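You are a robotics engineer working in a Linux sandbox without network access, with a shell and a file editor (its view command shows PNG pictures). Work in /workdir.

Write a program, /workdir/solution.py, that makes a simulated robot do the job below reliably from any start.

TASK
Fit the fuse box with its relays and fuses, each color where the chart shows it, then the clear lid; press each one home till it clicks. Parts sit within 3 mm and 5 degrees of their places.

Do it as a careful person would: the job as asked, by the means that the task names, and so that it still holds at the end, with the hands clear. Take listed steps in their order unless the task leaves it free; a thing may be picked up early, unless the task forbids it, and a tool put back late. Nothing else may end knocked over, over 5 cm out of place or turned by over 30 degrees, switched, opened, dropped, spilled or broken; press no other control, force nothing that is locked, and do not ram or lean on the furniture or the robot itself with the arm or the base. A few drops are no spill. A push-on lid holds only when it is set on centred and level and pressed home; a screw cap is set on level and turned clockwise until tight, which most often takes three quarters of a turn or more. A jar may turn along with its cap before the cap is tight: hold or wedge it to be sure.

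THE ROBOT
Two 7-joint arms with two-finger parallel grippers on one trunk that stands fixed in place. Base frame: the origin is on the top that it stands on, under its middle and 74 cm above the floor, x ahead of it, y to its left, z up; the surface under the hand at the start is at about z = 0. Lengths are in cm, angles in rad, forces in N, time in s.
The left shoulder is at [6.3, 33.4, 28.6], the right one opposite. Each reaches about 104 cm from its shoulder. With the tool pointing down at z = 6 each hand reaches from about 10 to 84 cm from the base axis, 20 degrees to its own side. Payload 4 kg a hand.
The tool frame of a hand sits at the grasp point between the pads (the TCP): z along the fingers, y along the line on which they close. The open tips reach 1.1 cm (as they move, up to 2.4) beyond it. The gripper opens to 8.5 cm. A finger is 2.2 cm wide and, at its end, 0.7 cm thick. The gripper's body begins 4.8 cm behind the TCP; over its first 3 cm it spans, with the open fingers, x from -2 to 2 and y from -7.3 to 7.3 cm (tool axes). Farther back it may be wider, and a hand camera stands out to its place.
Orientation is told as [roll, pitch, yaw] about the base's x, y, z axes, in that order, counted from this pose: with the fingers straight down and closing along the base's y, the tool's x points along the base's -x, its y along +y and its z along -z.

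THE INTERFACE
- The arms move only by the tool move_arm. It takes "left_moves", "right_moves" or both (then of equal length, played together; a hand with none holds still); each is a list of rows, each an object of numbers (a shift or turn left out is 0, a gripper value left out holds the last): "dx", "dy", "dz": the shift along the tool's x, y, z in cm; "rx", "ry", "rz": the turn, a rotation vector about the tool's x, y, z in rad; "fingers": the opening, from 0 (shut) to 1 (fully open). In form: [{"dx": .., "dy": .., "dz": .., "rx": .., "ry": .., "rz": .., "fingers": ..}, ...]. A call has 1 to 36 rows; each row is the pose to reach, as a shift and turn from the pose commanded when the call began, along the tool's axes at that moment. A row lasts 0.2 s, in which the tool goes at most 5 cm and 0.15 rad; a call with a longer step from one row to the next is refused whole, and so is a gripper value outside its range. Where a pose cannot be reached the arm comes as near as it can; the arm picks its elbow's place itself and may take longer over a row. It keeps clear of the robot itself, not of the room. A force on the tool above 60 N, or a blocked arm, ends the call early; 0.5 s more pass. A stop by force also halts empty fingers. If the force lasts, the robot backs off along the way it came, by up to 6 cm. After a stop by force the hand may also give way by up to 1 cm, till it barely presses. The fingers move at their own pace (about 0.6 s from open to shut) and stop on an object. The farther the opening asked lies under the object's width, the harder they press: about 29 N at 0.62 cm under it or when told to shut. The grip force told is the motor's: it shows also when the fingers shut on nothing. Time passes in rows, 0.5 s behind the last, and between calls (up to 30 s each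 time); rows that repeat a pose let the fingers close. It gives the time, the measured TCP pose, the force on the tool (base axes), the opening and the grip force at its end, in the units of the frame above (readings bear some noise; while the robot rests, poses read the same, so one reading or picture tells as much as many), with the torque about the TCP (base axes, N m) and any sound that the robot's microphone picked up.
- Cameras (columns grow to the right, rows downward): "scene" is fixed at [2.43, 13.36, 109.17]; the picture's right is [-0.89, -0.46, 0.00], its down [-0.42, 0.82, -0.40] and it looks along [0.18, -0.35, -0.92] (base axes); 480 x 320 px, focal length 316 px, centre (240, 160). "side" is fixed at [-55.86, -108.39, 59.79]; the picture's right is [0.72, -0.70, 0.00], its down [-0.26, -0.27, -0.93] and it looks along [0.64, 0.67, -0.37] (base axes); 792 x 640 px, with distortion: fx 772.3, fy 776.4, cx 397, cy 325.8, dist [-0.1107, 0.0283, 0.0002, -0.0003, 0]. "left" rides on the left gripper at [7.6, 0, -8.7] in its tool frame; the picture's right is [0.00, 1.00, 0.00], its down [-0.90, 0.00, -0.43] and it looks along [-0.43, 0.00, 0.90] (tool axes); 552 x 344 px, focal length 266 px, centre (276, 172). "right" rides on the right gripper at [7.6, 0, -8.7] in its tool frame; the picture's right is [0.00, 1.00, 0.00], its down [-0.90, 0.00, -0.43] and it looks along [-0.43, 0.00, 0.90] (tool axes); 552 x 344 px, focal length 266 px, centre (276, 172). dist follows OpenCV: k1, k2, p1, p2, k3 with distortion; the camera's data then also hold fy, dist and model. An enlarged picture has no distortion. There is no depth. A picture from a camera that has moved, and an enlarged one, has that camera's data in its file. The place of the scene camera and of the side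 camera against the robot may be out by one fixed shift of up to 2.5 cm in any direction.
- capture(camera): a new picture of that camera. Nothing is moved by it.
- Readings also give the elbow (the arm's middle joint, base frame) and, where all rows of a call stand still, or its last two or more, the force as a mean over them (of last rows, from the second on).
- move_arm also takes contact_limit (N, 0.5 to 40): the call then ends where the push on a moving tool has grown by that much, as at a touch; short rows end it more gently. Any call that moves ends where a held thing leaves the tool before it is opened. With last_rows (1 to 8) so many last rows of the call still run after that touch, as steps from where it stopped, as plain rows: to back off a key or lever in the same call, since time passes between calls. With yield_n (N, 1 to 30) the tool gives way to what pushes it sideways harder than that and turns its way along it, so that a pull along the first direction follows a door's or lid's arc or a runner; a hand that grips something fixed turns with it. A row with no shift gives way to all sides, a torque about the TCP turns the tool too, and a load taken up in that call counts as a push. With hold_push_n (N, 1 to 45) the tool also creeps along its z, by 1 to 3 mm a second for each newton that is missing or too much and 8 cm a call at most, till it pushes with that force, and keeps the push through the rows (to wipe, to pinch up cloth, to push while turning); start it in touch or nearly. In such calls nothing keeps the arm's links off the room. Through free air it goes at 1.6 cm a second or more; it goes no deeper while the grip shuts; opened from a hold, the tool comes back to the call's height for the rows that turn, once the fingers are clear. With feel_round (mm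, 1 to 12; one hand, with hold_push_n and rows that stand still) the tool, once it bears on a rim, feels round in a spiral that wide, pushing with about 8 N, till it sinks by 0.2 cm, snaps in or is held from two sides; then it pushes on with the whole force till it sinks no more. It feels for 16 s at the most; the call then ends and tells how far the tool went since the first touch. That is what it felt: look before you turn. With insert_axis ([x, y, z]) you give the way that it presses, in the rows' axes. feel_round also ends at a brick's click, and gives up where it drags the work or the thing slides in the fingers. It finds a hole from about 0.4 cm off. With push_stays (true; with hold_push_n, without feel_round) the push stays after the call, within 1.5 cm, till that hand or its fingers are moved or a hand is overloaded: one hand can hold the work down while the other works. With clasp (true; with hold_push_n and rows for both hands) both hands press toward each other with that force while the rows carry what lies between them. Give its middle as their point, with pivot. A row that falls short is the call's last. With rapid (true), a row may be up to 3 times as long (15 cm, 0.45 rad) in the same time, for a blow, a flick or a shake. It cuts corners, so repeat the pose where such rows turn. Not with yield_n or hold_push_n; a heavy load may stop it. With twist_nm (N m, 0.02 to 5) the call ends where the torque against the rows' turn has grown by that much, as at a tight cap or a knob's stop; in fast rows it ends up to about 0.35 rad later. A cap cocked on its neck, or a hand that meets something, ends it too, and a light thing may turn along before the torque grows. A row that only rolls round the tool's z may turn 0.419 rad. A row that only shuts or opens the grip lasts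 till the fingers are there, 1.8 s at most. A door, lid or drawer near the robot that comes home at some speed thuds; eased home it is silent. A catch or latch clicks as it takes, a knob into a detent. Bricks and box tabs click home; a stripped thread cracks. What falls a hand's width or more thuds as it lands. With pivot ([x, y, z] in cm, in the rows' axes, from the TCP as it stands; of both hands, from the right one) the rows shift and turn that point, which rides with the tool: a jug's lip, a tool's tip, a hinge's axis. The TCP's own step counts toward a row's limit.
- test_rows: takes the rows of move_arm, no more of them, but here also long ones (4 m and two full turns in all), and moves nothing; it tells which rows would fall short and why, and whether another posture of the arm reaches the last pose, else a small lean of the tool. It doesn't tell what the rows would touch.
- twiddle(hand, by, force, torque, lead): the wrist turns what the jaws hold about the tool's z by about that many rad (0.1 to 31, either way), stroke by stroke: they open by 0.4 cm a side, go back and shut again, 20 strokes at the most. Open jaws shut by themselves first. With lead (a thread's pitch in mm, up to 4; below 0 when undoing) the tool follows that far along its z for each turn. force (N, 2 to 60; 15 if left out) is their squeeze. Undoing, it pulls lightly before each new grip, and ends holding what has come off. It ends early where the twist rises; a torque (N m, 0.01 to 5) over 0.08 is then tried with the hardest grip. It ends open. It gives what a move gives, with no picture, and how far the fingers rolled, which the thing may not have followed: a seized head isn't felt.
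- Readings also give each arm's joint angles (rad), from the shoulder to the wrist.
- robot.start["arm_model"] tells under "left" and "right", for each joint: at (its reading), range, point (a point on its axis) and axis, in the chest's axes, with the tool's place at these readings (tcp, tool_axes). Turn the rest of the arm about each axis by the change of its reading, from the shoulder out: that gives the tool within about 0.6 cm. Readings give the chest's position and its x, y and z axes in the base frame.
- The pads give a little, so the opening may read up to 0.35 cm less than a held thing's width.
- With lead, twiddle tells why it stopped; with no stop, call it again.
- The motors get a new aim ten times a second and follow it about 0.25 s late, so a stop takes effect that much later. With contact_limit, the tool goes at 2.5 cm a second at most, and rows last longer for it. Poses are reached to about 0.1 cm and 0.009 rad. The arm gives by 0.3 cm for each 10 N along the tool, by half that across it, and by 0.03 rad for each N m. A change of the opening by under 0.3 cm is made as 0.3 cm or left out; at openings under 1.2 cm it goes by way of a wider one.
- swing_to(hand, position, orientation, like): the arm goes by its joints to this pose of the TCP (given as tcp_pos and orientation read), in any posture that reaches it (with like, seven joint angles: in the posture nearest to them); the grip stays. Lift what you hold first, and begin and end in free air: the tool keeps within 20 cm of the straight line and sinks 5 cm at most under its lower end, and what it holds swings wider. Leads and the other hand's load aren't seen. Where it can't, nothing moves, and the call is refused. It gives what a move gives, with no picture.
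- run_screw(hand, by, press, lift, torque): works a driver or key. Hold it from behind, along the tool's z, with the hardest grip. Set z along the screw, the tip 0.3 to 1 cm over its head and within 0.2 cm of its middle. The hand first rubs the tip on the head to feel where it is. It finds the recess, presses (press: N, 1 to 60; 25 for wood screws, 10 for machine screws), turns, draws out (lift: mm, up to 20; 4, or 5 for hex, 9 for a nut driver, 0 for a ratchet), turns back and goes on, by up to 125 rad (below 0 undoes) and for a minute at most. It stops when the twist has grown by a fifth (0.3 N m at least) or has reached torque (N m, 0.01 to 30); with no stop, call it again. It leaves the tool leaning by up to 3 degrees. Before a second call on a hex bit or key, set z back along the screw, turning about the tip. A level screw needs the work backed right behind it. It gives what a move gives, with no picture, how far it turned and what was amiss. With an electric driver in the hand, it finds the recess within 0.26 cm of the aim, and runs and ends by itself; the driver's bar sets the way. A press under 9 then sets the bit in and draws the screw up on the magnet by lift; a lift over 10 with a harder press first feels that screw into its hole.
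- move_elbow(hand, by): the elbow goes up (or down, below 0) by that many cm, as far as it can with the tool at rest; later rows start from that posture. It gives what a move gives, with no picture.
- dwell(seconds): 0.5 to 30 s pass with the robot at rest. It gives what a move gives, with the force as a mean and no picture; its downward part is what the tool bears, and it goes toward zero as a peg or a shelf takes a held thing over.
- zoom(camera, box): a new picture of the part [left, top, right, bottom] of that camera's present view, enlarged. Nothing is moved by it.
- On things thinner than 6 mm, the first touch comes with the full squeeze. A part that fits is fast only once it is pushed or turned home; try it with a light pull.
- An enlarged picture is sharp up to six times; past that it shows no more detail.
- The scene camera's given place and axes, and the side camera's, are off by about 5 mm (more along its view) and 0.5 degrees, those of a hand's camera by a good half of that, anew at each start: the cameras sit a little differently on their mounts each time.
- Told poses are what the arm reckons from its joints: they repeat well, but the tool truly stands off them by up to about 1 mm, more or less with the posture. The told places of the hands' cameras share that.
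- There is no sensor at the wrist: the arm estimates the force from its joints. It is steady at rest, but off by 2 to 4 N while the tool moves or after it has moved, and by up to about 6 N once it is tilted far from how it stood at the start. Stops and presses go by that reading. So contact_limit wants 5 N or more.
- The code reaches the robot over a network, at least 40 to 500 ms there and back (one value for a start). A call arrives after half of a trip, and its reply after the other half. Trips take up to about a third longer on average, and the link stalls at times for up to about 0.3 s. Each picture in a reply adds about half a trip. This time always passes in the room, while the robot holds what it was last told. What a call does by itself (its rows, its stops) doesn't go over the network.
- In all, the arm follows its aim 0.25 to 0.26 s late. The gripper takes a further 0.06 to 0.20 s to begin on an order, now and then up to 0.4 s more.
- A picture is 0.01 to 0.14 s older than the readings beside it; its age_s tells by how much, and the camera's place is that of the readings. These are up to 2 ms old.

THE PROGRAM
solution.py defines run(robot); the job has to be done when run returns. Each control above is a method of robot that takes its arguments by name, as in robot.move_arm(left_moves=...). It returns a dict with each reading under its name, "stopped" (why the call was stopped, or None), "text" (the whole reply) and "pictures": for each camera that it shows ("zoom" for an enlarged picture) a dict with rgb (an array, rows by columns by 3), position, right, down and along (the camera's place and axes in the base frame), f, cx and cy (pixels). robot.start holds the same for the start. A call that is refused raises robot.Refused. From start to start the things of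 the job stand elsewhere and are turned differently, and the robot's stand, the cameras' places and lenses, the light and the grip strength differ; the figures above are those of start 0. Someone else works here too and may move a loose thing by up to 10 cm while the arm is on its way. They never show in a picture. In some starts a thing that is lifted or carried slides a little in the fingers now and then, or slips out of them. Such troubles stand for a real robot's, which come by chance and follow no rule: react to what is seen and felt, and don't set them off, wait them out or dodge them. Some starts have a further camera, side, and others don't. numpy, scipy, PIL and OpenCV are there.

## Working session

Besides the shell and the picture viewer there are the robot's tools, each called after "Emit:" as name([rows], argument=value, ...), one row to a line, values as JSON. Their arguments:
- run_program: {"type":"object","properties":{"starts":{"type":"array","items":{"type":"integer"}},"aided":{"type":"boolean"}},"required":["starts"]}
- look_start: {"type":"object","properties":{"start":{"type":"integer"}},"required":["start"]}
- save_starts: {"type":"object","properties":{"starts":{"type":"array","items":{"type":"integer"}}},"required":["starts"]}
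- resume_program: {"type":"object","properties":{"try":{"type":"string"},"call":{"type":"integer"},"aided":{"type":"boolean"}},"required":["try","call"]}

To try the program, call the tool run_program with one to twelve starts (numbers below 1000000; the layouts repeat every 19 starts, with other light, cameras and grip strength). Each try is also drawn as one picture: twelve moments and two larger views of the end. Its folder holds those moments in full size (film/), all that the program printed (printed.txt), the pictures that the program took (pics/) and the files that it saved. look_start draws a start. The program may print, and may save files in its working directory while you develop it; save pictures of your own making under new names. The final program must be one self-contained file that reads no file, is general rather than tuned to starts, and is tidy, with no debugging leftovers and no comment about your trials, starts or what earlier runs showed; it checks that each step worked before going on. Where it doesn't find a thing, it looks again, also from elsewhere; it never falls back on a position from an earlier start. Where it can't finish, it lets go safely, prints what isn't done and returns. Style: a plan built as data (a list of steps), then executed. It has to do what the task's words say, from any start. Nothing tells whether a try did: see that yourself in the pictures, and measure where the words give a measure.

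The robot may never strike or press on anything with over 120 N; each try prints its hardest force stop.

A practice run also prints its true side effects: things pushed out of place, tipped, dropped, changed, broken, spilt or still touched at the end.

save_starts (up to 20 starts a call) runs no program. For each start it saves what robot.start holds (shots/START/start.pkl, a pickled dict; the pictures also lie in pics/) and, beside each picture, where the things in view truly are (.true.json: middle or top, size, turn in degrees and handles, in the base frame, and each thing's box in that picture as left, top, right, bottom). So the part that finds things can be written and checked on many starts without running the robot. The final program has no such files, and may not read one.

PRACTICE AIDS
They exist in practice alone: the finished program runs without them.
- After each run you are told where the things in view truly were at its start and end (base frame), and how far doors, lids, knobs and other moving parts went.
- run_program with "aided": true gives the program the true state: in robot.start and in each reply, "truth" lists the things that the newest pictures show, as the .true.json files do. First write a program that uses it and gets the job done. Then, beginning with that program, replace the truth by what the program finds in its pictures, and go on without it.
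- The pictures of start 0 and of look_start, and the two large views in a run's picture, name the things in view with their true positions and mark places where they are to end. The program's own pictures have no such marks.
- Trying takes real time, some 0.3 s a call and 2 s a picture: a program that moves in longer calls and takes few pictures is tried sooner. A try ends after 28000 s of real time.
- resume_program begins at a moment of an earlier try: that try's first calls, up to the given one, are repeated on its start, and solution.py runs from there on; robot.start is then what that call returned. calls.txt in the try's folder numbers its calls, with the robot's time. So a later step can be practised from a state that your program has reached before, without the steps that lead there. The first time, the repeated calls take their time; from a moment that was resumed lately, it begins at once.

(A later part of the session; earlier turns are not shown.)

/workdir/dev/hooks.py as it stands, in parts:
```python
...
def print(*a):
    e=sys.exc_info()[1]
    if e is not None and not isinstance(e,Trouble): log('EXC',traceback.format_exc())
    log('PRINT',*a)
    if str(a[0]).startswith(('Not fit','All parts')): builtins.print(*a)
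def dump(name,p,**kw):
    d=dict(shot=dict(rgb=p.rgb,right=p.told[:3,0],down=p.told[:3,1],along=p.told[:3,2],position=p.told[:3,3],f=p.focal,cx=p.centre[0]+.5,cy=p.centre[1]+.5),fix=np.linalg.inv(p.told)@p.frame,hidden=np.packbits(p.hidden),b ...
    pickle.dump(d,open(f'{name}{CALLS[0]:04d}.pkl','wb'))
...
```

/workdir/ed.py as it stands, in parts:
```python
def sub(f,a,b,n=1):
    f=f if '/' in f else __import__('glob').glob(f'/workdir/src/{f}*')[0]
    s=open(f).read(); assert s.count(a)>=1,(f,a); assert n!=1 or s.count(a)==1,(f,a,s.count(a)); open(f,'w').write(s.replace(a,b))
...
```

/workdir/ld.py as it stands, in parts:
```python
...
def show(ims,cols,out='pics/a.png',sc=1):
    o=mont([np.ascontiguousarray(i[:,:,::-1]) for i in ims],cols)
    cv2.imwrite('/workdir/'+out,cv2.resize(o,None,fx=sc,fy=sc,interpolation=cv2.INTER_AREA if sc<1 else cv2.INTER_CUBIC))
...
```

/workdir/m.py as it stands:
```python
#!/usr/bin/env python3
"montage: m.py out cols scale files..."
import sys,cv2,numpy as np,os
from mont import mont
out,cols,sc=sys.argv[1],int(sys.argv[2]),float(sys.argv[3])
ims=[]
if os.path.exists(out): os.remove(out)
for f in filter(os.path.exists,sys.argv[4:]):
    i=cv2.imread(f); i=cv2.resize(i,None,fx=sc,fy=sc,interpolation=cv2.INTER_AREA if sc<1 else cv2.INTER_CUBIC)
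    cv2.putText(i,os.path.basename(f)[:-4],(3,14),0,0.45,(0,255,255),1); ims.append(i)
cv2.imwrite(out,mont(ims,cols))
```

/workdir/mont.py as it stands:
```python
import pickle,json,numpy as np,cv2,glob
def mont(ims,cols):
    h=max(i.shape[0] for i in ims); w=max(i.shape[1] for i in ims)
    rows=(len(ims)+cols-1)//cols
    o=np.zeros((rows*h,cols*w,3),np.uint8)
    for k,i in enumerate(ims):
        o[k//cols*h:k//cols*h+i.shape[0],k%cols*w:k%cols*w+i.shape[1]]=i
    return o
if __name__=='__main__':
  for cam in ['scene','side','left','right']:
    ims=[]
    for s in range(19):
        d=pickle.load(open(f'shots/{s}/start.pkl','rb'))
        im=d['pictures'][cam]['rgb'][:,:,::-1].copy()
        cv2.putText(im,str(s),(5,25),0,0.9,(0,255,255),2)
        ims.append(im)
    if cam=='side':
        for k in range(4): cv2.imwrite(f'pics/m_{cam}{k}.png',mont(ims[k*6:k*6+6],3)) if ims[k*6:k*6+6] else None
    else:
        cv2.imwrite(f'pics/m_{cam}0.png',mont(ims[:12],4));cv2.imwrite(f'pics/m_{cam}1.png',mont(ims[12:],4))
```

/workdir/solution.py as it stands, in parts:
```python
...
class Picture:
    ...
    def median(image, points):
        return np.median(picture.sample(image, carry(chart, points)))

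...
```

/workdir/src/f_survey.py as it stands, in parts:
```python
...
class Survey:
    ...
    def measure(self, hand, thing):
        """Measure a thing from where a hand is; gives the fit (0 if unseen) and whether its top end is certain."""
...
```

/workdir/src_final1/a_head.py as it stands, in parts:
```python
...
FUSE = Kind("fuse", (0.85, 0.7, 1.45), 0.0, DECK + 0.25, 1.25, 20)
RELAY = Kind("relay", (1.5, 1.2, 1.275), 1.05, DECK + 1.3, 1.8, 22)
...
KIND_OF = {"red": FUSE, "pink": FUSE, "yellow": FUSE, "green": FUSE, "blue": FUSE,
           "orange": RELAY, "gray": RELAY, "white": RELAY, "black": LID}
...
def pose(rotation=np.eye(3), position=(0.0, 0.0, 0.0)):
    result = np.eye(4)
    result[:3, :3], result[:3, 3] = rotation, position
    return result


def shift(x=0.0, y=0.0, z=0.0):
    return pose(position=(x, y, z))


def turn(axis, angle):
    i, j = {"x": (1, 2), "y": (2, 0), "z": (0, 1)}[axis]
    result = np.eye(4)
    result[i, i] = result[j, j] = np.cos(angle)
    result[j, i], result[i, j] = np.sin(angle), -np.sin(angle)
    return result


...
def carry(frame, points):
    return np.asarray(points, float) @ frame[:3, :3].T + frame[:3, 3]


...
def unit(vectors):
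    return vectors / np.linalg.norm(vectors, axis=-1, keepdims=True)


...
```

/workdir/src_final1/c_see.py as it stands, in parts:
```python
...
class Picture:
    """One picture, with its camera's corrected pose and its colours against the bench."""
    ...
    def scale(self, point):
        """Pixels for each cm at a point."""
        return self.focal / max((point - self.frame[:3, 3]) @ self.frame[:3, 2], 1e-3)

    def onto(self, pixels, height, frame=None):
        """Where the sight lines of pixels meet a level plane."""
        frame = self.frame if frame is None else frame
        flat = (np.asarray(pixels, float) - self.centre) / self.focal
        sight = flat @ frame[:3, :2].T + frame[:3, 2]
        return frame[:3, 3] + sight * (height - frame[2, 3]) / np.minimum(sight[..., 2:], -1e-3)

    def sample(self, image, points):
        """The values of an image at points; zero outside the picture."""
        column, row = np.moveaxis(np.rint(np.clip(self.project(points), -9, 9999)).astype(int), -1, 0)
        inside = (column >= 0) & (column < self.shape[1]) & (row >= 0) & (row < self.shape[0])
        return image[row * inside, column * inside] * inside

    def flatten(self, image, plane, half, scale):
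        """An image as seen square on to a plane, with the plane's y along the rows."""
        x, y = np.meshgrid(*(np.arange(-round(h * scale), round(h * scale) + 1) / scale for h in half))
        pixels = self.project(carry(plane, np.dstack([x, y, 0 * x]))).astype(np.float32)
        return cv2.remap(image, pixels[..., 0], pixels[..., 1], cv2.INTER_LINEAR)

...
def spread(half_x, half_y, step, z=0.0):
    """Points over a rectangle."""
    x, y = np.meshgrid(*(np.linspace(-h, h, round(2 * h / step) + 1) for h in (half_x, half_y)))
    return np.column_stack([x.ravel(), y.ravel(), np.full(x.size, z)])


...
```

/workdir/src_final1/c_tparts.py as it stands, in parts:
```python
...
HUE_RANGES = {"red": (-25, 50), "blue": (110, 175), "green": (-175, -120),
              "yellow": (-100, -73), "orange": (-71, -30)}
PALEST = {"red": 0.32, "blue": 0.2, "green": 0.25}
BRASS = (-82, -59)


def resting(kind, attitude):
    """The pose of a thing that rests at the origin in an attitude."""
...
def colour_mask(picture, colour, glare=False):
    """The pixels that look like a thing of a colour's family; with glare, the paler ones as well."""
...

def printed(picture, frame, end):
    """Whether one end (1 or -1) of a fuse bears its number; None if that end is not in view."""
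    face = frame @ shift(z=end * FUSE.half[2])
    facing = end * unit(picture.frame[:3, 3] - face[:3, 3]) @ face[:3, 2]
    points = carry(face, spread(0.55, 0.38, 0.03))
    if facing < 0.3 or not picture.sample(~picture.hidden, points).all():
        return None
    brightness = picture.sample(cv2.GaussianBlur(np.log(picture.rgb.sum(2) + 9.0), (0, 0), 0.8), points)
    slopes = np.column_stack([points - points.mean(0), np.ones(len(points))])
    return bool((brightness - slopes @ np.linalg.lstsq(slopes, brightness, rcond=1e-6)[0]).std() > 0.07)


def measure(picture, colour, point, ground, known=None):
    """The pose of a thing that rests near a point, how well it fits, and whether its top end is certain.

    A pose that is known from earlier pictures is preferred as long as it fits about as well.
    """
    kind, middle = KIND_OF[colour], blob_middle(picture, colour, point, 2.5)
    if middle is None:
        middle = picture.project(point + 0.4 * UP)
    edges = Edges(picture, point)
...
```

```bash
cd /workdir && ls runs/029_start125/pics | wc -l && ls runs/029_start125/pics | sed -n 200,230p && tail -30 runs/029_start125/calls.txt | cut -c1-200 && cat src/c_see.py | sed -n 1,130p && cat src/d_rig.py
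```

```text
706
207_left.png
208_zoom.json
208_zoom.png
214_left.json
214_left.png
215_zoom.json
215_zoom.png
224_left.json
224_left.png
225_zoom.json
225_zoom.png
228_left.json
228_left.png
229_zoom.json
229_zoom.png
231_left.json
231_left.png
232_zoom.json
232_zoom.png
234_left.json
234_left.png
235_zoom.json
235_zoom.png
238_left.json
238_left.png
239_zoom.json
239_zoom.png
247_left.json
247_left.png
257_left.json
257_left.png
983 2114.1 s zoom
984 2118.2 s move_arm
985 2121.6 s move_arm
986 2122.9 s move_arm
987 2124.9 s move_arm
988 2128.5 s swing_to
989 2129.7 s swing_to
990 2129.8 s capture
991 2133.9 s move_arm
992 2141.3 s move_arm
993 2142.6 s move_arm
994 2144.7 s move_arm
995 2146.1 s move_arm
996 2149.0 s swing_to
997 2149.2 s capture
998 2149.6 s zoom
999 2153.7 s move_arm
1000 2157.5 s move_arm
1001 2158.9 s move_arm
1002 2161.0 s move_arm
1003 2164.1 s swing_to
1004 2164.2 s capture
1005 2164.5 s zoom
1006 2168.8 s move_arm
1007 2176.0 s move_arm
1008 2181.0 s move_arm
1009 2182.4 s move_arm
1010 2184.5 s move_arm
1011 2187.2 s swing_to
1012 2189.7 s swing_to
# ---------------------------------------------------------------------------- pictures

# Tints are (log red/green, log blue/green) against the bench, which is each picture's gray card.
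WOOD = np.array([0.11, -0.22])
VIVID = 0.42
HUES = {"red": -4, "pink": 23, "blue": 146, "green": -145, "yellow": -83, "orange": -54}


class Picture:
    """One picture, with its camera's corrected pose and its colours against the bench."""

    def __init__(self, shot, fix, bench=None):
        self.rgb = np.ascontiguousarray(shot["rgb"], np.uint8)
        axes = np.array([shot["right"], shot["down"], shot["along"]]).T
        self.told = pose(Rotation.from_matrix(axes).as_matrix(), shot["position"])
        self.frame = self.told @ fix
        self.focal, self.centre = shot["f"], np.array([shot["cx"], shot["cy"]]) - 0.5
        self.shape = self.rgb.shape[:2]
        self.hidden = np.zeros(self.shape, bool)
        logs = np.log(cv2.GaussianBlur(self.rgb.astype(np.float32), (0, 0), 0.8) + 1)
        tint = np.dstack([logs[..., 0] - logs[..., 1], logs[..., 2] - logs[..., 1]])
        self.bench = bench or (WOOD, np.log(130))
        before_robot = self.cover(spread(35, 30, 5) + (40, 0, 0))
        usable = (logs[..., 1] > 4.1) & (before_robot | (before_robot.mean() < 0.12))
        for width in (0.16, 0.09, 0.06):
            woody = usable & (np.linalg.norm(tint - self.bench[0], axis=2) < width)
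            if woody.mean() > 0.03:
                self.bench = np.median(tint[woody], 0), np.median(logs[..., 1][woody])
        self.tint, self.light = tint - self.bench[0], logs[..., 1] - self.bench[1]
        self.clipped = logs[..., 0] > np.log(248)
        self.tint[self.clipped, 0] = np.maximum(self.tint[self.clipped, 0], 0)
        self.off_wood = np.linalg.norm(self.tint, axis=2)
        self.vivid = np.linalg.norm(self.tint + WOOD, axis=2)
        self.hue = np.degrees(np.arctan2(self.tint[..., 1] + WOOD[1], self.tint[..., 0] + WOOD[0]))
        self.wood = (self.off_wood < 0.11) & (self.light > -1.0)
        self.plain = (self.tint @ unit(-WOOD) > 0.11 - 0.02 * self.clipped) & (self.vivid < 0.25)
        self.black, self.deck = self.light < -0.6, np.zeros(self.shape, bool)

    def mark_deck(self, box):
        """Note the pixels of the box's deck, which count as black however it shines."""
        self.deck = self.cover(carry(box, corners((*BOX_HALF, 0)) + (0, 0, DECK + 0.7)))
        seen = self.light[self.deck & self.plain & ~self.hidden]
        if len(seen):
            self.black |= self.deck & (self.light < min(np.percentile(seen, 25) + 0.3, -0.1))

    def hued(self, low, high, least=VIVID):
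        """The vivid pixels with a hue between two angles (degrees)."""
        return (self.vivid > least) & ((self.hue - low) % 360 < high - low)

    def project(self, points):
        """Pixels of points; those behind the camera land far outside."""
        local = (np.asarray(points, float) - self.frame[:3, 3]) @ self.frame[:3, :3]
        return self.centre + self.focal * local[..., :2] / np.maximum(local[..., 2:], 1e-3)

    def scale(self, point):
        """Pixels for each cm at a point."""
        return self.focal / max((point - self.frame[:3, 3]) @ self.frame[:3, 2], 1e-3)

    def onto(self, pixels, height, frame=None):
        """Where the sight lines of pixels meet a level plane."""
        frame = self.frame if frame is None else frame
        flat = (np.asarray(pixels, float) - self.centre) / self.focal
        sight = flat @ frame[:3, :2].T + frame[:3, 2]
        return frame[:3, 3] + sight * (height - frame[2, 3]) / np.minimum(sight[..., 2:], -1e-3)

    def sample(self, image, points):
        """The values of an image at points; zero outside the picture."""
        column, row = np.moveaxis(np.rint(np.clip(self.project(points), -9, 9999)).astype(int), -1, 0)
        inside = (column >= 0) & (column < self.shape[1]) & (row >= 0) & (row < self.shape[0])
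        return image[row * inside, column * inside] * inside

    def flatten(self, image, plane, half, scale):
        """An image as seen square on to a plane, with the plane's y along the rows."""
        x, y = np.meshgrid(*(np.arange(-round(h * scale), round(h * scale) + 1) / scale for h in half))
        pixels = self.project(carry(plane, np.dstack([x, y, 0 * x]))).astype(np.float32)
        return cv2.remap(image, pixels[..., 0], pixels[..., 1], cv2.INTER_LINEAR)

    def cover(self, points):
        """The pixels that the convex hull of points covers."""
        mask = np.zeros(self.shape, np.uint8)
        ahead = (points - self.frame[:3, 3]) @ self.frame[:3, 2] > 0.5
        if ahead.sum() > 2:
            pixels = np.clip(self.project(points[ahead]), -9999, 9999)
            cv2.fillConvexPoly(mask, cv2.convexHull(np.rint(pixels).astype(np.int32)), 1)
        return mask > 0

    def cover_blocks(self, blocks, margin=0.0):
        mask = np.zeros(self.shape, bool)
        for frame, half in blocks:
            mask |= self.cover(carry(frame, corners(np.add(half, margin))))
        return mask

    def cover_rods(self, rods):
        mask = np.zeros(self.shape, np.uint8)
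        for start, end, radius in rods:
            for point in np.linspace(start, end, int(np.linalg.norm(end - start) / radius * 2) + 2):
                size = radius * self.scale(point)
                if size < self.focal:
                    pixel = np.clip(self.project(point), -9999, 9999)
                    cv2.circle(mask, tuple(int(v) for v in pixel), int(size), 1, -1)
        return mask > 0


def spread(half_x, half_y, step, z=0.0):
    """Points over a rectangle."""
    x, y = np.meshgrid(*(np.linspace(-h, h, round(2 * h / step) + 1) for h in (half_x, half_y)))
    return np.column_stack([x.ravel(), y.ravel(), np.full(x.size, z)])


def rim(half_x, half_y, step, z=0.0):
    """Points round a rectangle."""
    points = spread(half_x, half_y, step, z)
    return points[(np.abs(points[:, :2]) > np.array([half_x, half_y]) - 1e-6).any(1)]


def search(picture, model, middle, reach, swing):
    """Slide a model, a list of (points, mask they should lie on), over the bench near a pose.

    Gives the best pose and its score: 1 if all fits, 0 if nothing is seen.
    """
    votes = [np.where(picture.hidden, 0, np.where(mask, 1.0, -1.0)) for _, mask in model]
    best, step, yaw_step = (*middle[:2, 3], heading(middle)), min(1.6, reach / 3), min(0.1, swing / 2)
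    while True:
        blur = np.clip(0.35 * step * picture.scale(np.array([*best[:2], 0])), 0.7, 6)
        maps = [cv2.GaussianBlur(image, (0, 0), blur) for image in votes]
        places = spread(reach, reach, step) + (*best[:2], 0)
        yaws = best[2] + np.linspace(-swing, swing, round(2 * swing / yaw_step) + 1)
        scores = np.array([np.mean([picture.sample(image, places[:, None] + carry(turn("z", yaw), points)).mean(1)
                                    for (points, _), image in zip(model, maps)], 0) for yaw in yaws])
        i, j = np.unravel_index(scores.argmax(), scores.shape)
# ---------------------------------------------------------------------------- the robot's controls

FULL_OPENING = 8.5


class Rig:
    """The robot's controls in terms of poses, with its last readings and its cameras' fixes."""

    def __init__(self, robot):
        self.robot, self.readings = robot, robot.start
        chest = pose(np.array(robot.start["chest axes"]).T, robot.start["chest position"])
        self.arms = {hand: Arm(robot.start["arm_model"][hand], chest) for hand in HANDS}
        self.aim = {hand: self.tool(hand) for hand in HANDS}
        self.fix = {camera: np.eye(4) for camera in (*HANDS, "scene")}
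        self.bench = {}
        self.clicked = False

    def tool(self, hand):
        rotation = Rotation.from_euler("xyz", self.readings[hand + "_orientation"]).as_matrix()
        return pose(rotation, self.readings[hand + "_tcp_pos"]) @ DOWN

    def joints(self, hand):
        return np.array(self.readings[hand + "_joint angles"])

    def opening(self, hand):
        return self.readings[hand + "_width"]

    def call(self, control, **arguments):
        try:
            reply = getattr(self.robot, control)(**arguments)
        except self.robot.Refused as refusal:
            raise Trouble(f"{control} was refused: {refusal}") from None
        if "left_tcp_pos" in reply:
            self.readings = reply
        self.clicked |= any(sound in str(reply.get("heard")) for sound in ("click", "snap"))
        return reply

    def shoot(self, camera, point=None, radius=None, wide=None):
        """A picture: the whole view, or enlarged to a radius round a point of the wide picture."""
        if point is None:
            shot = self.call("capture", camera=camera)["pictures"][camera]
        else:
            size = np.array(wide.shape[::-1], float)
            half = size / 2 * np.clip(2 * radius * wide.scale(point) / size[1], 1 / 6, 1)
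            middle = np.clip(wide.project(point), half, size - half)
            box = [float(v) for v in np.append(middle - half, middle + half)]
            shot = self.call("zoom", camera=camera, box=box)["pictures"]["zoom"]
        picture = Picture(shot, self.fix[camera], self.bench.get(camera))
        self.bench[camera] = picture.bench
        return picture

    def swing(self, hand, joints):
        """Go straight by the joints, in pieces that keep the tool near a straight line and are not refused."""
        line = np.linspace(self.joints(hand), joints, 13)
        tools = self.arms[hand].forward(line)[0]
        path, reply = tools[:, :3, 3], None
        stray = np.linalg.norm(path - np.linspace(path[0], path[-1], len(path)), axis=1).max()
        if stray < 12 and path[:, 2].min() > min(path[0, 2], path[-1, 2]) - 3:
            orientation = Rotation.from_matrix((tools[-1] @ DOWN)[:3, :3]).as_euler("xyz")
            with suppress(Trouble):
                reply = self.call("swing_to", hand=hand, position=path[-1].tolist(),
                                  orientation=orientation.tolist(), like=line[-1].tolist())
        if reply:
            self.aim[hand] = self.tool(hand) if reply["stopped"] else tools[-1]
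            self.check(hand, tools[-1], reply)
        elif np.abs(line[-1] - line[0]).max() < 0.3:
            self.glide(hand, tools[4::4])
        else:
            self.swing(hand, line[6])
            self.swing(hand, joints)

    def play(self, hand, path, step=2.0, opening=None, **feel):
        """Send the rows that lead along straight lines through the poses of path."""
        rows, start, last = [], self.aim[hand], np.zeros(6)
        for target in path:
            move = difference(start, target)
            count = max(np.linalg.norm(move[:3] - last[:3]) / step, np.linalg.norm(move[3:] - last[3:]) / 0.1)
            rows += list(np.linspace(last, move, int(count) + 2)[1:])
            last = move
        if len(rows) > 36:
            return self.play(hand, path, step * 1.2, opening, **feel)
        rows = [dict(zip(("dx", "dy", "dz", "rx", "ry", "rz"), map(float, row))) for row in rows]
        if opening is not None:
            rows = [dict(row, fingers=float(np.clip(opening / FULL_OPENING, 0, 1))) for row in rows]
        reply = self.call("move_arm", **{hand + "_moves": rows}, **feel)
        self.aim[hand] = self.tool(hand) if reply["stopped"] or "out of reach" in reply["text"] else path[-1]
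        return reply

    def glide(self, hand, path, step=2.0, opening=None, **feel):
        """Go through the poses of path, or with a contact limit up to a touch."""
        reply = self.play(hand, path, step, opening, **feel)
        if not (feel and "force on the tool changed" in (reply["stopped"] or "")):
            self.check(hand, path[-1], reply)

    def lower(self, hand, tool, step, force, slack=0.25):
        """Go toward a pose below till something is touched; gives how far above it the tool then is.

        A touch more than slack above the pose counts only if it comes again at that height.
        """
        for _ in range(4):
            before = self.tool(hand)[2, 3]
            self.glide(hand, [tool], step, contact_limit=force)
            height = self.tool(hand)[2, 3]
            if height < tool[2, 3] + slack or height > before - 0.12:
                break
        return height - tool[2, 3]

    def feel_in(self, hand, force):
        """Feel round from where the held thing touches till it sinks in, and push it on down."""
        self.call("move_arm", **{hand + "_moves": [{"dz": 0.0}] * 2}, hold_push_n=force, feel_round=5,
                  insert_axis=(-self.aim[hand][2, :3]).tolist())
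        self.aim[hand] = self.tool(hand)

    def push(self, hand, force):
        """Push down with up to a force, and ease off again."""
        start = self.tool(hand)
        if not self.play(hand, [shift(z=-1 - force / 25) @ self.aim[hand]], 0.1, contact_limit=force)["stopped"]:
            self.play(hand, [shift(z=(self.tool(hand) - start)[2, 3]) @ start])

    def check(self, hand, target, reply):
        """Make sure that a move has arrived; what is left of an earlier push only sets the aim right."""
        miss = difference(target, self.tool(hand))
        off = max(np.linalg.norm(miss[:3]) / 0.4, np.linalg.norm(miss[3:]) / 0.025)
        free = np.linalg.norm(reply[hand + "_contact_force"]) < 8
        if free and off > 1:
            self.aim[hand] = self.tool(hand)
        if reply["stopped"] or off > (3.5 if free and "out of reach" not in reply["text"] else 1.2):
            raise Trouble(f"the {hand} hand did not get there: {reply['stopped'] or 'it fell short'}")

    def grip(self, hand, opening):
        """Move the fingers alone; gives the opening at which they stand."""
        self.call("move_arm", **{hand + "_moves": [{"fingers": float(np.clip(opening / FULL_OPENING, 0, 1))}] * 2})
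        return self.opening(hand)
```

```bash
cd /workdir && cat runs/029_start125/pics/229_zoom.json; echo; nproc; cat > t63.py <<'P'
# collect measured parts from the close-ups of earlier tries
from ld import *
from multiprocessing import Pool
from PIL import Image
def load(f,bench=None):
    d=json.load(open(f[:-4]+'.json')); d['rgb']=np.array(Image.open(f).convert('RGB'))
    return Picture(d,np.eye(4),bench)
def one(run):
    cv2.setNumThreads(1)
    out=[]; last=None
    for f in sorted(glob.glob(run+'/pics/*.png'),key=lambda f:int(os.path.basename(f).split('_')[0])):
        if 'zoom' not in f: last=f; continue
        if 'scene' in last or 'side' in last: continue
        wide=load(last); p=load(f,wide.bench)
        mid=np.array(p.shape[::-1])/2
        point=p.onto(mid,1.3); radius=p.shape[0]/2/p.scale(point)
        if not 3.0<radius<4.6: continue
        best=None
        for c in (*HUE_RANGES,'gray'):
            m=colour_mask(p,c,True)[int(mid[1])-30:int(mid[1])+30,int(mid[0])-30:int(mid[0])+30].mean()
            if best is None or m>best[0]: best=m,c
        if best[0]<.3: continue
        try: frame,fit,cert=measure(p,best[1],point,0)
        except Exception as e: continue
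        if fit>.45: out.append((f,last,best[1],frame,fit,cert))
    return out
if __name__=='__main__':
    runs=sorted(glob.glob('runs/028_*')+glob.glob('runs/029_*')+glob.glob('runs/027_*'))
    with Pool(min(8,os.cpu_count())) as P: res=sum(P.map(one,runs,1),[])
    pickle.dump(res,open('pr.pkl','wb')); print(len(res),sum(r[3][2,2]>.9 for r in res))
P
time OMP_NUM_THREADS=1 OPENBLAS_NUM_THREADS=1 timeout 570 python3 t63.py
```

```text
{"position": [90.96, 8.12, 25.88], "right": [-0.3852, -0.9228, 0.0024], "down": [-0.9152, 0.3817, -0.1294], "along": [0.1185, -0.052, -0.9916], "f": 722.8, "cx": 279.1, "cy": 250.5, "age_s": 0.05}
2
1733 442
real	7m47.229s
user	14m54.138s
sys	0m11.592s
```

```bash
cd /workdir && cat > t64.py <<'P'
from t63 import *
res=pickle.load(open('pr.pkl','rb'))
up=[r for r in res if r[3][2,2]>.9]
data=[]
for f,last,c,frame,fit,cert in up:
    p=load(f,load(last).bench); k=KIND_OF[c]
    face=frame@shift(z=k.half[2])
    data.append((f,c,fit,p.flatten(p.rgb,face,k.half[:2],60)[::-1],p.scale(face[:3,3]),unit(p.frame[:3,3]-face[:3,3])@face[:3,2]))
pickle.dump(data,open('pr2.pkl','wb'))
fu=[d[3] for d in data if KIND_OF[d[1]] is FUSE]; re=[d[3] for d in data if KIND_OF[d[1]] is RELAY]
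print(len(fu),len(re),np.percentile([d[4] for d in data],[0,10,50,100]),np.percentile([d[5] for d in data],[0,10,50,100]))
show(fu[::2][:154],14,'pics/a.png'); show(re[::2][:64],8,'pics/b.png')
P
python3 t64.py
```

```text
325 117 [47.267 48.354 49.767 53.849] [0.76  0.92  0.927 0.999]
```

View /workdir/pics/a.png

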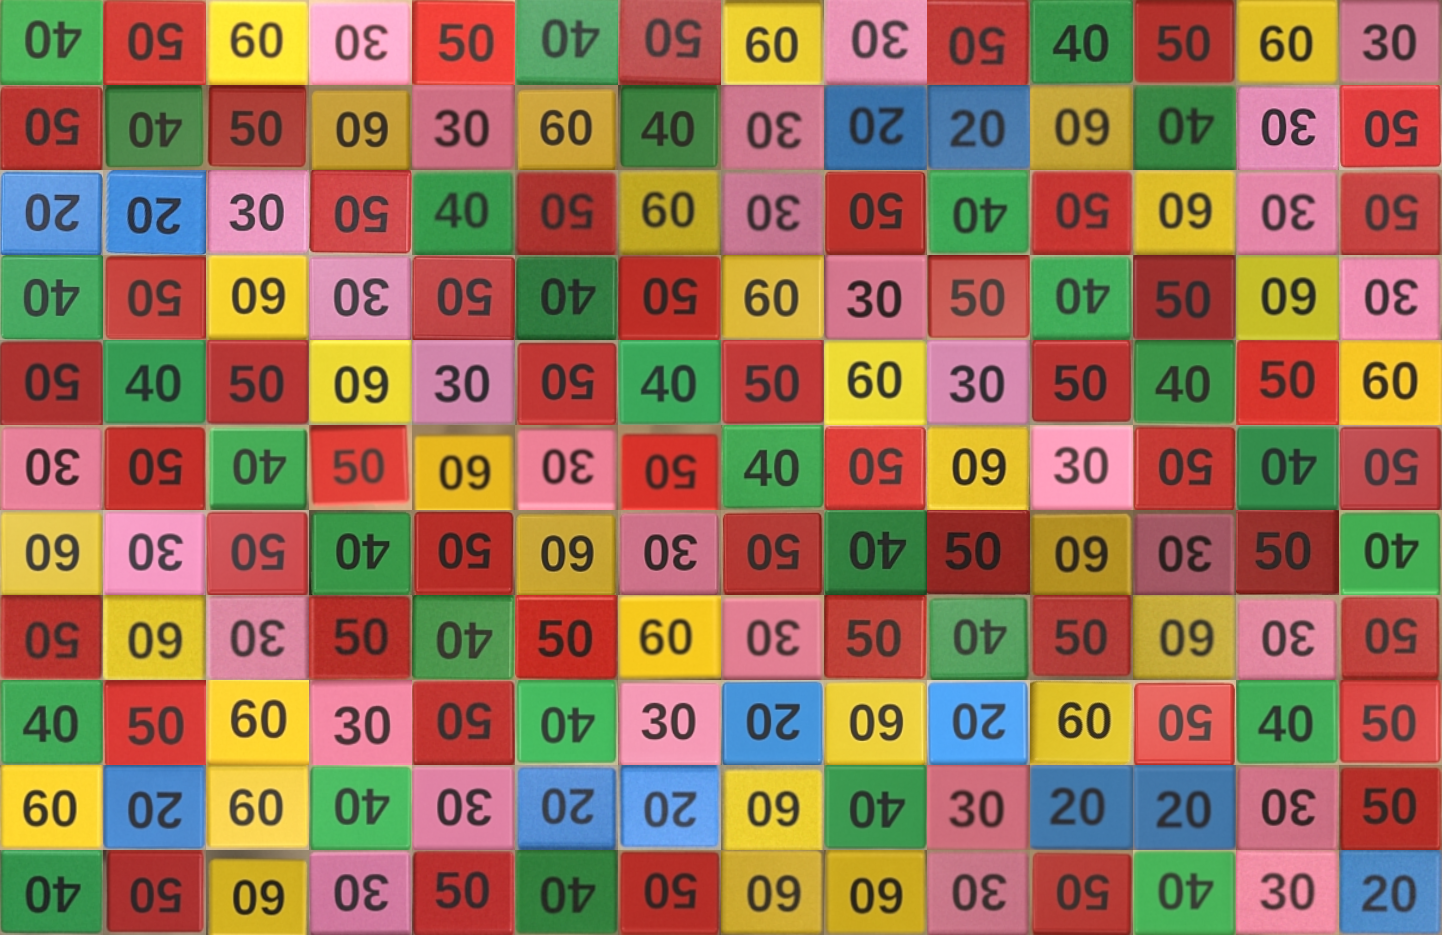

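View /workdir/pics/b.png

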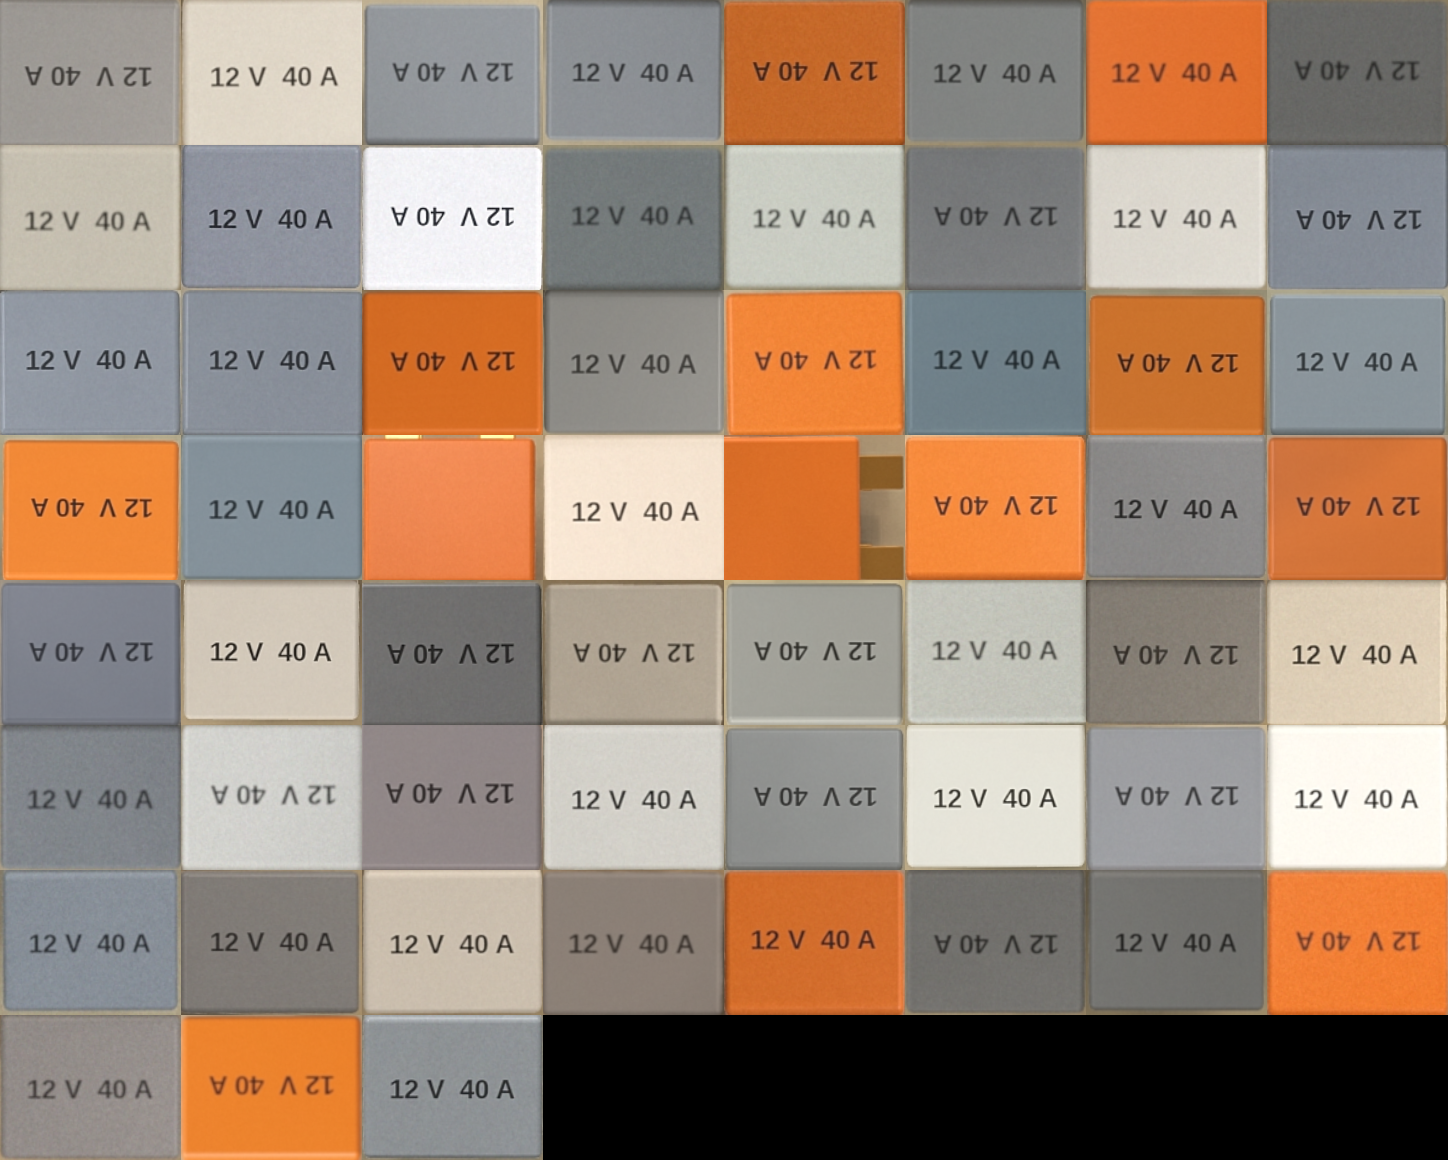

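```bash
cd /workdir && cp -r src src_final2 && cp solution.py solution_final2.py && cat > t65.py <<'P'
from ld import *
data=pickle.load(open('pr2.pkl','rb'))
SC=60
def ink(rgb,kind):
    hy,hx=(int(v*SC) for v in ((0.5,0.68) if kind is FUSE else (0.4,1.3)))
    cy,cx=rgb.shape[0]//2,rgb.shape[1]//2
    g=cv2.GaussianBlur(np.log(rgb[cy-hy:cy+hy+1,cx-hx:cx+hx+1].sum(2)+9.0),(0,0),0.8)
    d=np.median(g)-g
    top=np.percentile(d,97)
    m=d>0.5*top
    r,c=np.nonzero(m)
    mid=(np.percentile(c,[.5,99.5]).mean(),np.percentile(r,[.5,99.5]).mean())
    return d/top,top,mid
for kind in (FUSE,RELAY):
    ims=[];tops=[]
    for f,c,fit,rgb,sc,fc in data:
        if KIND_OF[c] is not kind: continue
        d,top,mid=ink(rgb,kind); tops.append(top)
        w=(85,49) if kind is FUSE else (141,31)
        ims.append(cv2.getRectSubPix(d.astype(np.float32),w,mid))
    ims=np.array(ims); print(kind.name,np.percentile(tops,[0,1,2,5,50,100]))
    h=9 if kind is FUSE else 7
    cy=ims.shape[1]//2
    prof=ims[:,cy-h:cy+h+1].mean(1); odd=prof-prof[:,::-1]
    v=np.linalg.svd(odd)[2][0]; s=np.sign(odd@v)
    al=odd*s[:,None]; n=prof.shape[1]//2
    for i in range(n,2*n+1,1): print(f'{(i-n)/SC:.3f} {np.median(al[:,i]):.2f} {np.percentile(al[:,i],3):.2f} {np.percentile(al[:,i],97):.2f}',end=' | ')
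    print()
    mean=np.mean([im if t>0 else im[::-1,::-1] for im,t in zip(ims,s)],0)
    cv2.imwrite(f'pics/{kind.name}.png',cv2.resize(255-np.clip(mean*255,0,255).astype(np.uint8),None,fx=5,fy=5))
P
python3 t65.py && python3 m.py pics/a.png 2 1 pics/fuse.png pics/relay.png
```

```text
fuse [0.494 0.575 0.588 0.599 0.86  1.375]
0.000 0.00 0.00 0.00 | 0.017 0.03 -0.17 0.13 | 0.033 0.12 -0.12 0.34 | 0.050 0.28 0.03 0.57 | 0.067 0.41 0.21 0.71 | 0.083 0.39 0.23 0.70 | 0.100 0.33 0.04 0.61 | 0.117 0.24 -0.01 0.46 | 0.133 0.06 -0.21 0.31 | 0.150 -0.16 -0.42 0.11 | 0.167 -0.32 -0.60 -0.11 | 0.183 -0.36 -0.54 -0.21 | 0.200 -0.32 -0.41 -0.20 | 0.217 -0.28 -0.38 -0.19 | 0.233 -0.27 -0.38 -0.17 | 0.250 -0.27 -0.44 -0.16 | 0.267 -0.26 -0.52 -0.15 | 0.283 -0.23 -0.59 -0.12 | 0.300 -0.18 -0.62 0.05 | 0.317 -0.06 -0.56 0.36 | 0.333 0.17 -0.36 0.69 | 0.350 0.36 -0.16 0.87 | 0.367 0.42 -0.05 0.94 | 0.383 0.46 -0.03 0.95 | 0.400 0.51 -0.05 0.91 | 0.417 0.45 -0.11 0.82 | 0.433 0.23 -0.14 0.61 | 0.450 0.07 -0.09 0.33 | 0.467 0.01 -0.06 0.11 | 0.483 -0.00 -0.05 0.04 | 0.500 -0.00 -0.05 0.04 | 0.517 -0.00 -0.05 0.04 | 0.533 -0.00 -0.05 0.04 | 0.550 -0.00 -0.05 0.04 | 0.567 -0.00 -0.05 0.05 | 0.583 -0.00 -0.05 0.05 | 0.600 -0.00 -0.06 0.05 | 0.617 -0.00 -0.05 0.04 | 0.633 -0.00 -0.06 0.04 | 0.650 -0.00 -0.05 0.05 | 0.667 -0.00 -0.05 0.05 | 0.683 -0.00 -0.05 0.04 | 0.700 -0.00 -0.05 0.04 | 
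relay [0.023 0.049 0.239 0.425 0.643 1.1  ]
0.000 0.00 0.00 0.00 | 0.017 0.00 -0.02 0.01 | 0.033 0.00 -0.02 0.01 | 0.050 0.00 -0.02 0.01 | 0.067 0.00 -0.02 0.01 | 0.083 0.00 -0.03 0.01 | 0.100 -0.02 -0.06 0.00 | 0.117 -0.07 -0.14 -0.02 | 0.133 -0.17 -0.26 -0.08 | 0.150 -0.24 -0.34 -0.12 | 0.167 -0.19 -0.30 -0.05 | 0.183 -0.01 -0.15 0.09 | 0.200 0.17 0.06 0.25 | 0.217 0.27 0.17 0.33 | 0.233 0.22 0.10 0.30 | 0.250 -0.01 -0.22 0.16 | 0.267 -0.45 -0.74 -0.18 | 0.283 -0.79 -0.97 -0.58 | 0.300 -0.68 -0.87 -0.41 | 0.317 -0.19 -0.56 0.12 | 0.333 0.31 0.01 0.52 | 0.350 0.53 0.35 0.61 | 0.367 0.43 0.16 0.57 | 0.383 0.02 -0.43 0.35 | 0.400 -0.56 -0.90 -0.15 | 0.417 -0.91 -1.06 -0.68 | 0.433 -0.83 -1.03 -0.55 | 0.450 -0.49 -0.78 -0.26 | 0.467 -0.23 -0.49 -0.12 | 0.483 -0.14 -0.26 -0.09 | 0.500 -0.19 -0.44 -0.08 | 0.517 -0.40 -0.74 -0.13 | 0.533 -0.75 -1.02 -0.33 | 0.550 -0.97 -1.06 -0.59 | 0.567 -0.84 -1.07 -0.31 | 0.583 -0.34 -0.89 0.22 | 0.600 0.20 -0.45 0.55 | 0.617 0.57 0.13 0.68 | 0.633 0.64 0.52 0.73 | 0.650 0.59 0.44 0.70 | 0.667 0.48 0.39 0.61 | 0.683 0.45 0.36 0.54 | 0.700 0.46 0.35 0.56 | 0.717 0.51 0.40 0.60 | 0.733 0.52 0.30 0.61 | 0.750 0.44 -0.05 0.57 | 0.767 0.13 -0.42 0.48 | 0.783 -0.26 -0.67 0.20 | 0.800 -0.57 -0.75 -0.13 | 0.817 -0.69 -0.76 -0.44 | 0.833 -0.68 -0.78 -0.42 | 0.850 -0.56 -0.74 -0.18 | 0.867 -0.35 -0.65 0.15 | 0.883 -0.04 -0.51 0.52 | 0.900 0.29 -0.27 0.59 | 0.917 0.41 -0.01 0.64 | 0.933 0.33 -0.27 0.54 | 0.950 -0.03 -0.39 0.50 | 0.967 -0.22 -0.41 0.19 | 0.983 -0.20 -0.43 0.04 | 1.000 -0.06 -0.41 0.08 | 1.017 0.03 -0.26 0.10 | 1.033 0.03 -0.07 0.12 | 1.050 0.02 -0.05 0.10 | 1.067 0.01 -0.06 0.08 | 1.083 0.00 -0.06 0.07 | 1.100 0.00 -0.07 0.08 | 1.117 0.00 -0.07 0.08 | 1.133 0.00 -0.07 0.08 | 1.150 0.00 -0.07 0.08 | 1.167 0.00 -0.07 0.08 | 
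```

View /workdir/pics/a.png

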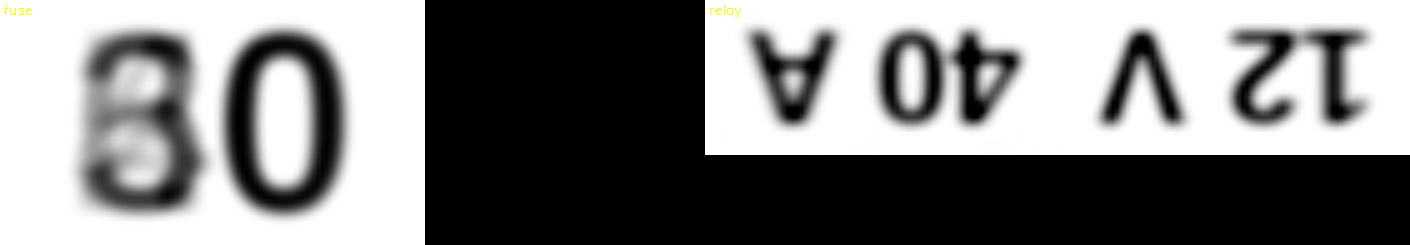

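```bash
cd /workdir && cat ed.py && python3 - <<'P'
from ed import *
sub('c_t','''BRASS = (-82, -59)
''','''BRASS = (-82, -59)
# How far right of its middle a part's print is blank: inside a fuse's zero, before a relay's last letter.
BLANK = {FUSE: 0.23, RELAY: 0.69}
''')
sub('c_t','''def printed(picture, frame, end):''','''def brightness(picture, points):
    return picture.sample(cv2.GaussianBlur(np.log(picture.rgb.sum(2) + 9.0), (0, 0), 0.8), points)


def printed(picture, frame, end):''')
sub('c_t','''    brightness = picture.sample(cv2.GaussianBlur(np.log(picture.rgb.sum(2) + 9.0), (0, 0), 0.8), points)
    slopes = np.column_stack([points - points.mean(0), np.ones(len(points))])
    return bool((brightness - slopes @ np.linalg.lstsq(slopes, brightness, rcond=1e-6)[0]).std() > 0.07)
''','''    values, slopes = brightness(picture, points), np.column_stack([points - points.mean(0), np.ones(len(points))])
    return bool((values - slopes @ np.linalg.lstsq(slopes, values, rcond=1e-6)[0]).std() > 0.07)


def reads_backward(picture, kind, frame):
    """Whether the print on an upright part plainly runs against the x of a pose."""
    top, points = frame @ shift(z=kind.half[2]), spread(0.8 * kind.half[0], 0.45, 0.02)
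    if not picture.sample(~picture.hidden, carry(top, points)).all():
        return False
    values = brightness(picture, carry(top, points))
    inked = points[values <= np.percentile(values, (3, 50)).mean()]
    middle = np.percentile(inked, (0.5, 99.5), axis=0).mean(0)
    left, right = (brightness(picture, carry(top, middle + spread(0.04, 0.13, 0.02) + (side * BLANK[kind], 0, 0)))
                   for side in (-1, 1))
    return left.mean() - right.mean() > 0.07
''')
P
cat > t66.py <<'P'
from t63 import *
import inspect
src=open('src/c_tparts.py').read(); a=src.index('def reads_backward'); b=src.index('def measure(')
exec(src[a:b].replace('reads_backward','rb').replace(' > 0.07',''))
res=pickle.load(open('pr.pkl','rb')); up=[r for r in res if r[3][2,2]>.9]
data=pickle.load(open('pr2.pkl','rb')); out=[]
for (f,last,c,frame,fit,cert),d in zip(up,data):
    p=load(f); k=KIND_OF[c]
    v,w=rb(p,k,frame),rb(p,k,frame@turn('z',np.pi))
    out.append((abs(v),v+w,k.name,d[3] if v<0 else d[3][::-1,::-1]))
for n in('fuse','relay'):
    o=sorted([x for x in out if x[2]==n],key=lambda x:x[0]); print(n,np.array([x[0] for x in o[:12]]),np.median([x[0] for x in o]),max(abs(x[1]) for x in o))
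    show([x[3] for x in o],22 if n=='fuse' else 11,f'pics/{n}.png',.66)
P
python3 t66.py; grep -n zoom runs/029_start125/calls.txt | tail -8
```

```text
def sub(f,a,b,n=1):
    f=f if '/' in f else __import__('glob').glob(f'/workdir/src/{f}*')[0]
    s=open(f).read(); assert s.count(a)>=1,(f,a); assert n!=1 or s.count(a)==1,(f,a,s.count(a)); open(f,'w').write(s.replace(a,b))
def between(f,a,b,new):
    f=f if '/' in f else __import__('glob').glob(f'/workdir/src/{f}*')[0]
    s=open(f).read(); assert s.count(a)==1,(f,a,s.count(a)); i=s.index(a); j=s.index(b,i) if b else len(s); open(f,'w').write(s[:i]+new+s[j:])
fuse [0.123 0.137 0.156 0.156 0.161 0.165 0.166 0.166 0.167 0.168 0.171 0.172] 0.2741729022433974 4.440892098500626e-15
relay [0.    0.011 0.189 0.198 0.212 0.234 0.235 0.244 0.262 0.265 0.267 0.271] 0.35946226366480705 3.552713678800501e-15
946:946 2037.5 s zoom
961:961 2070.7 s zoom
968:968 2088.7 s zoom
976:976 2106.3 s zoom
979:979 2109.6 s zoom
983:983 2114.1 s zoom
998:998 2149.6 s zoom
1005:1005 2164.5 s zoom
```

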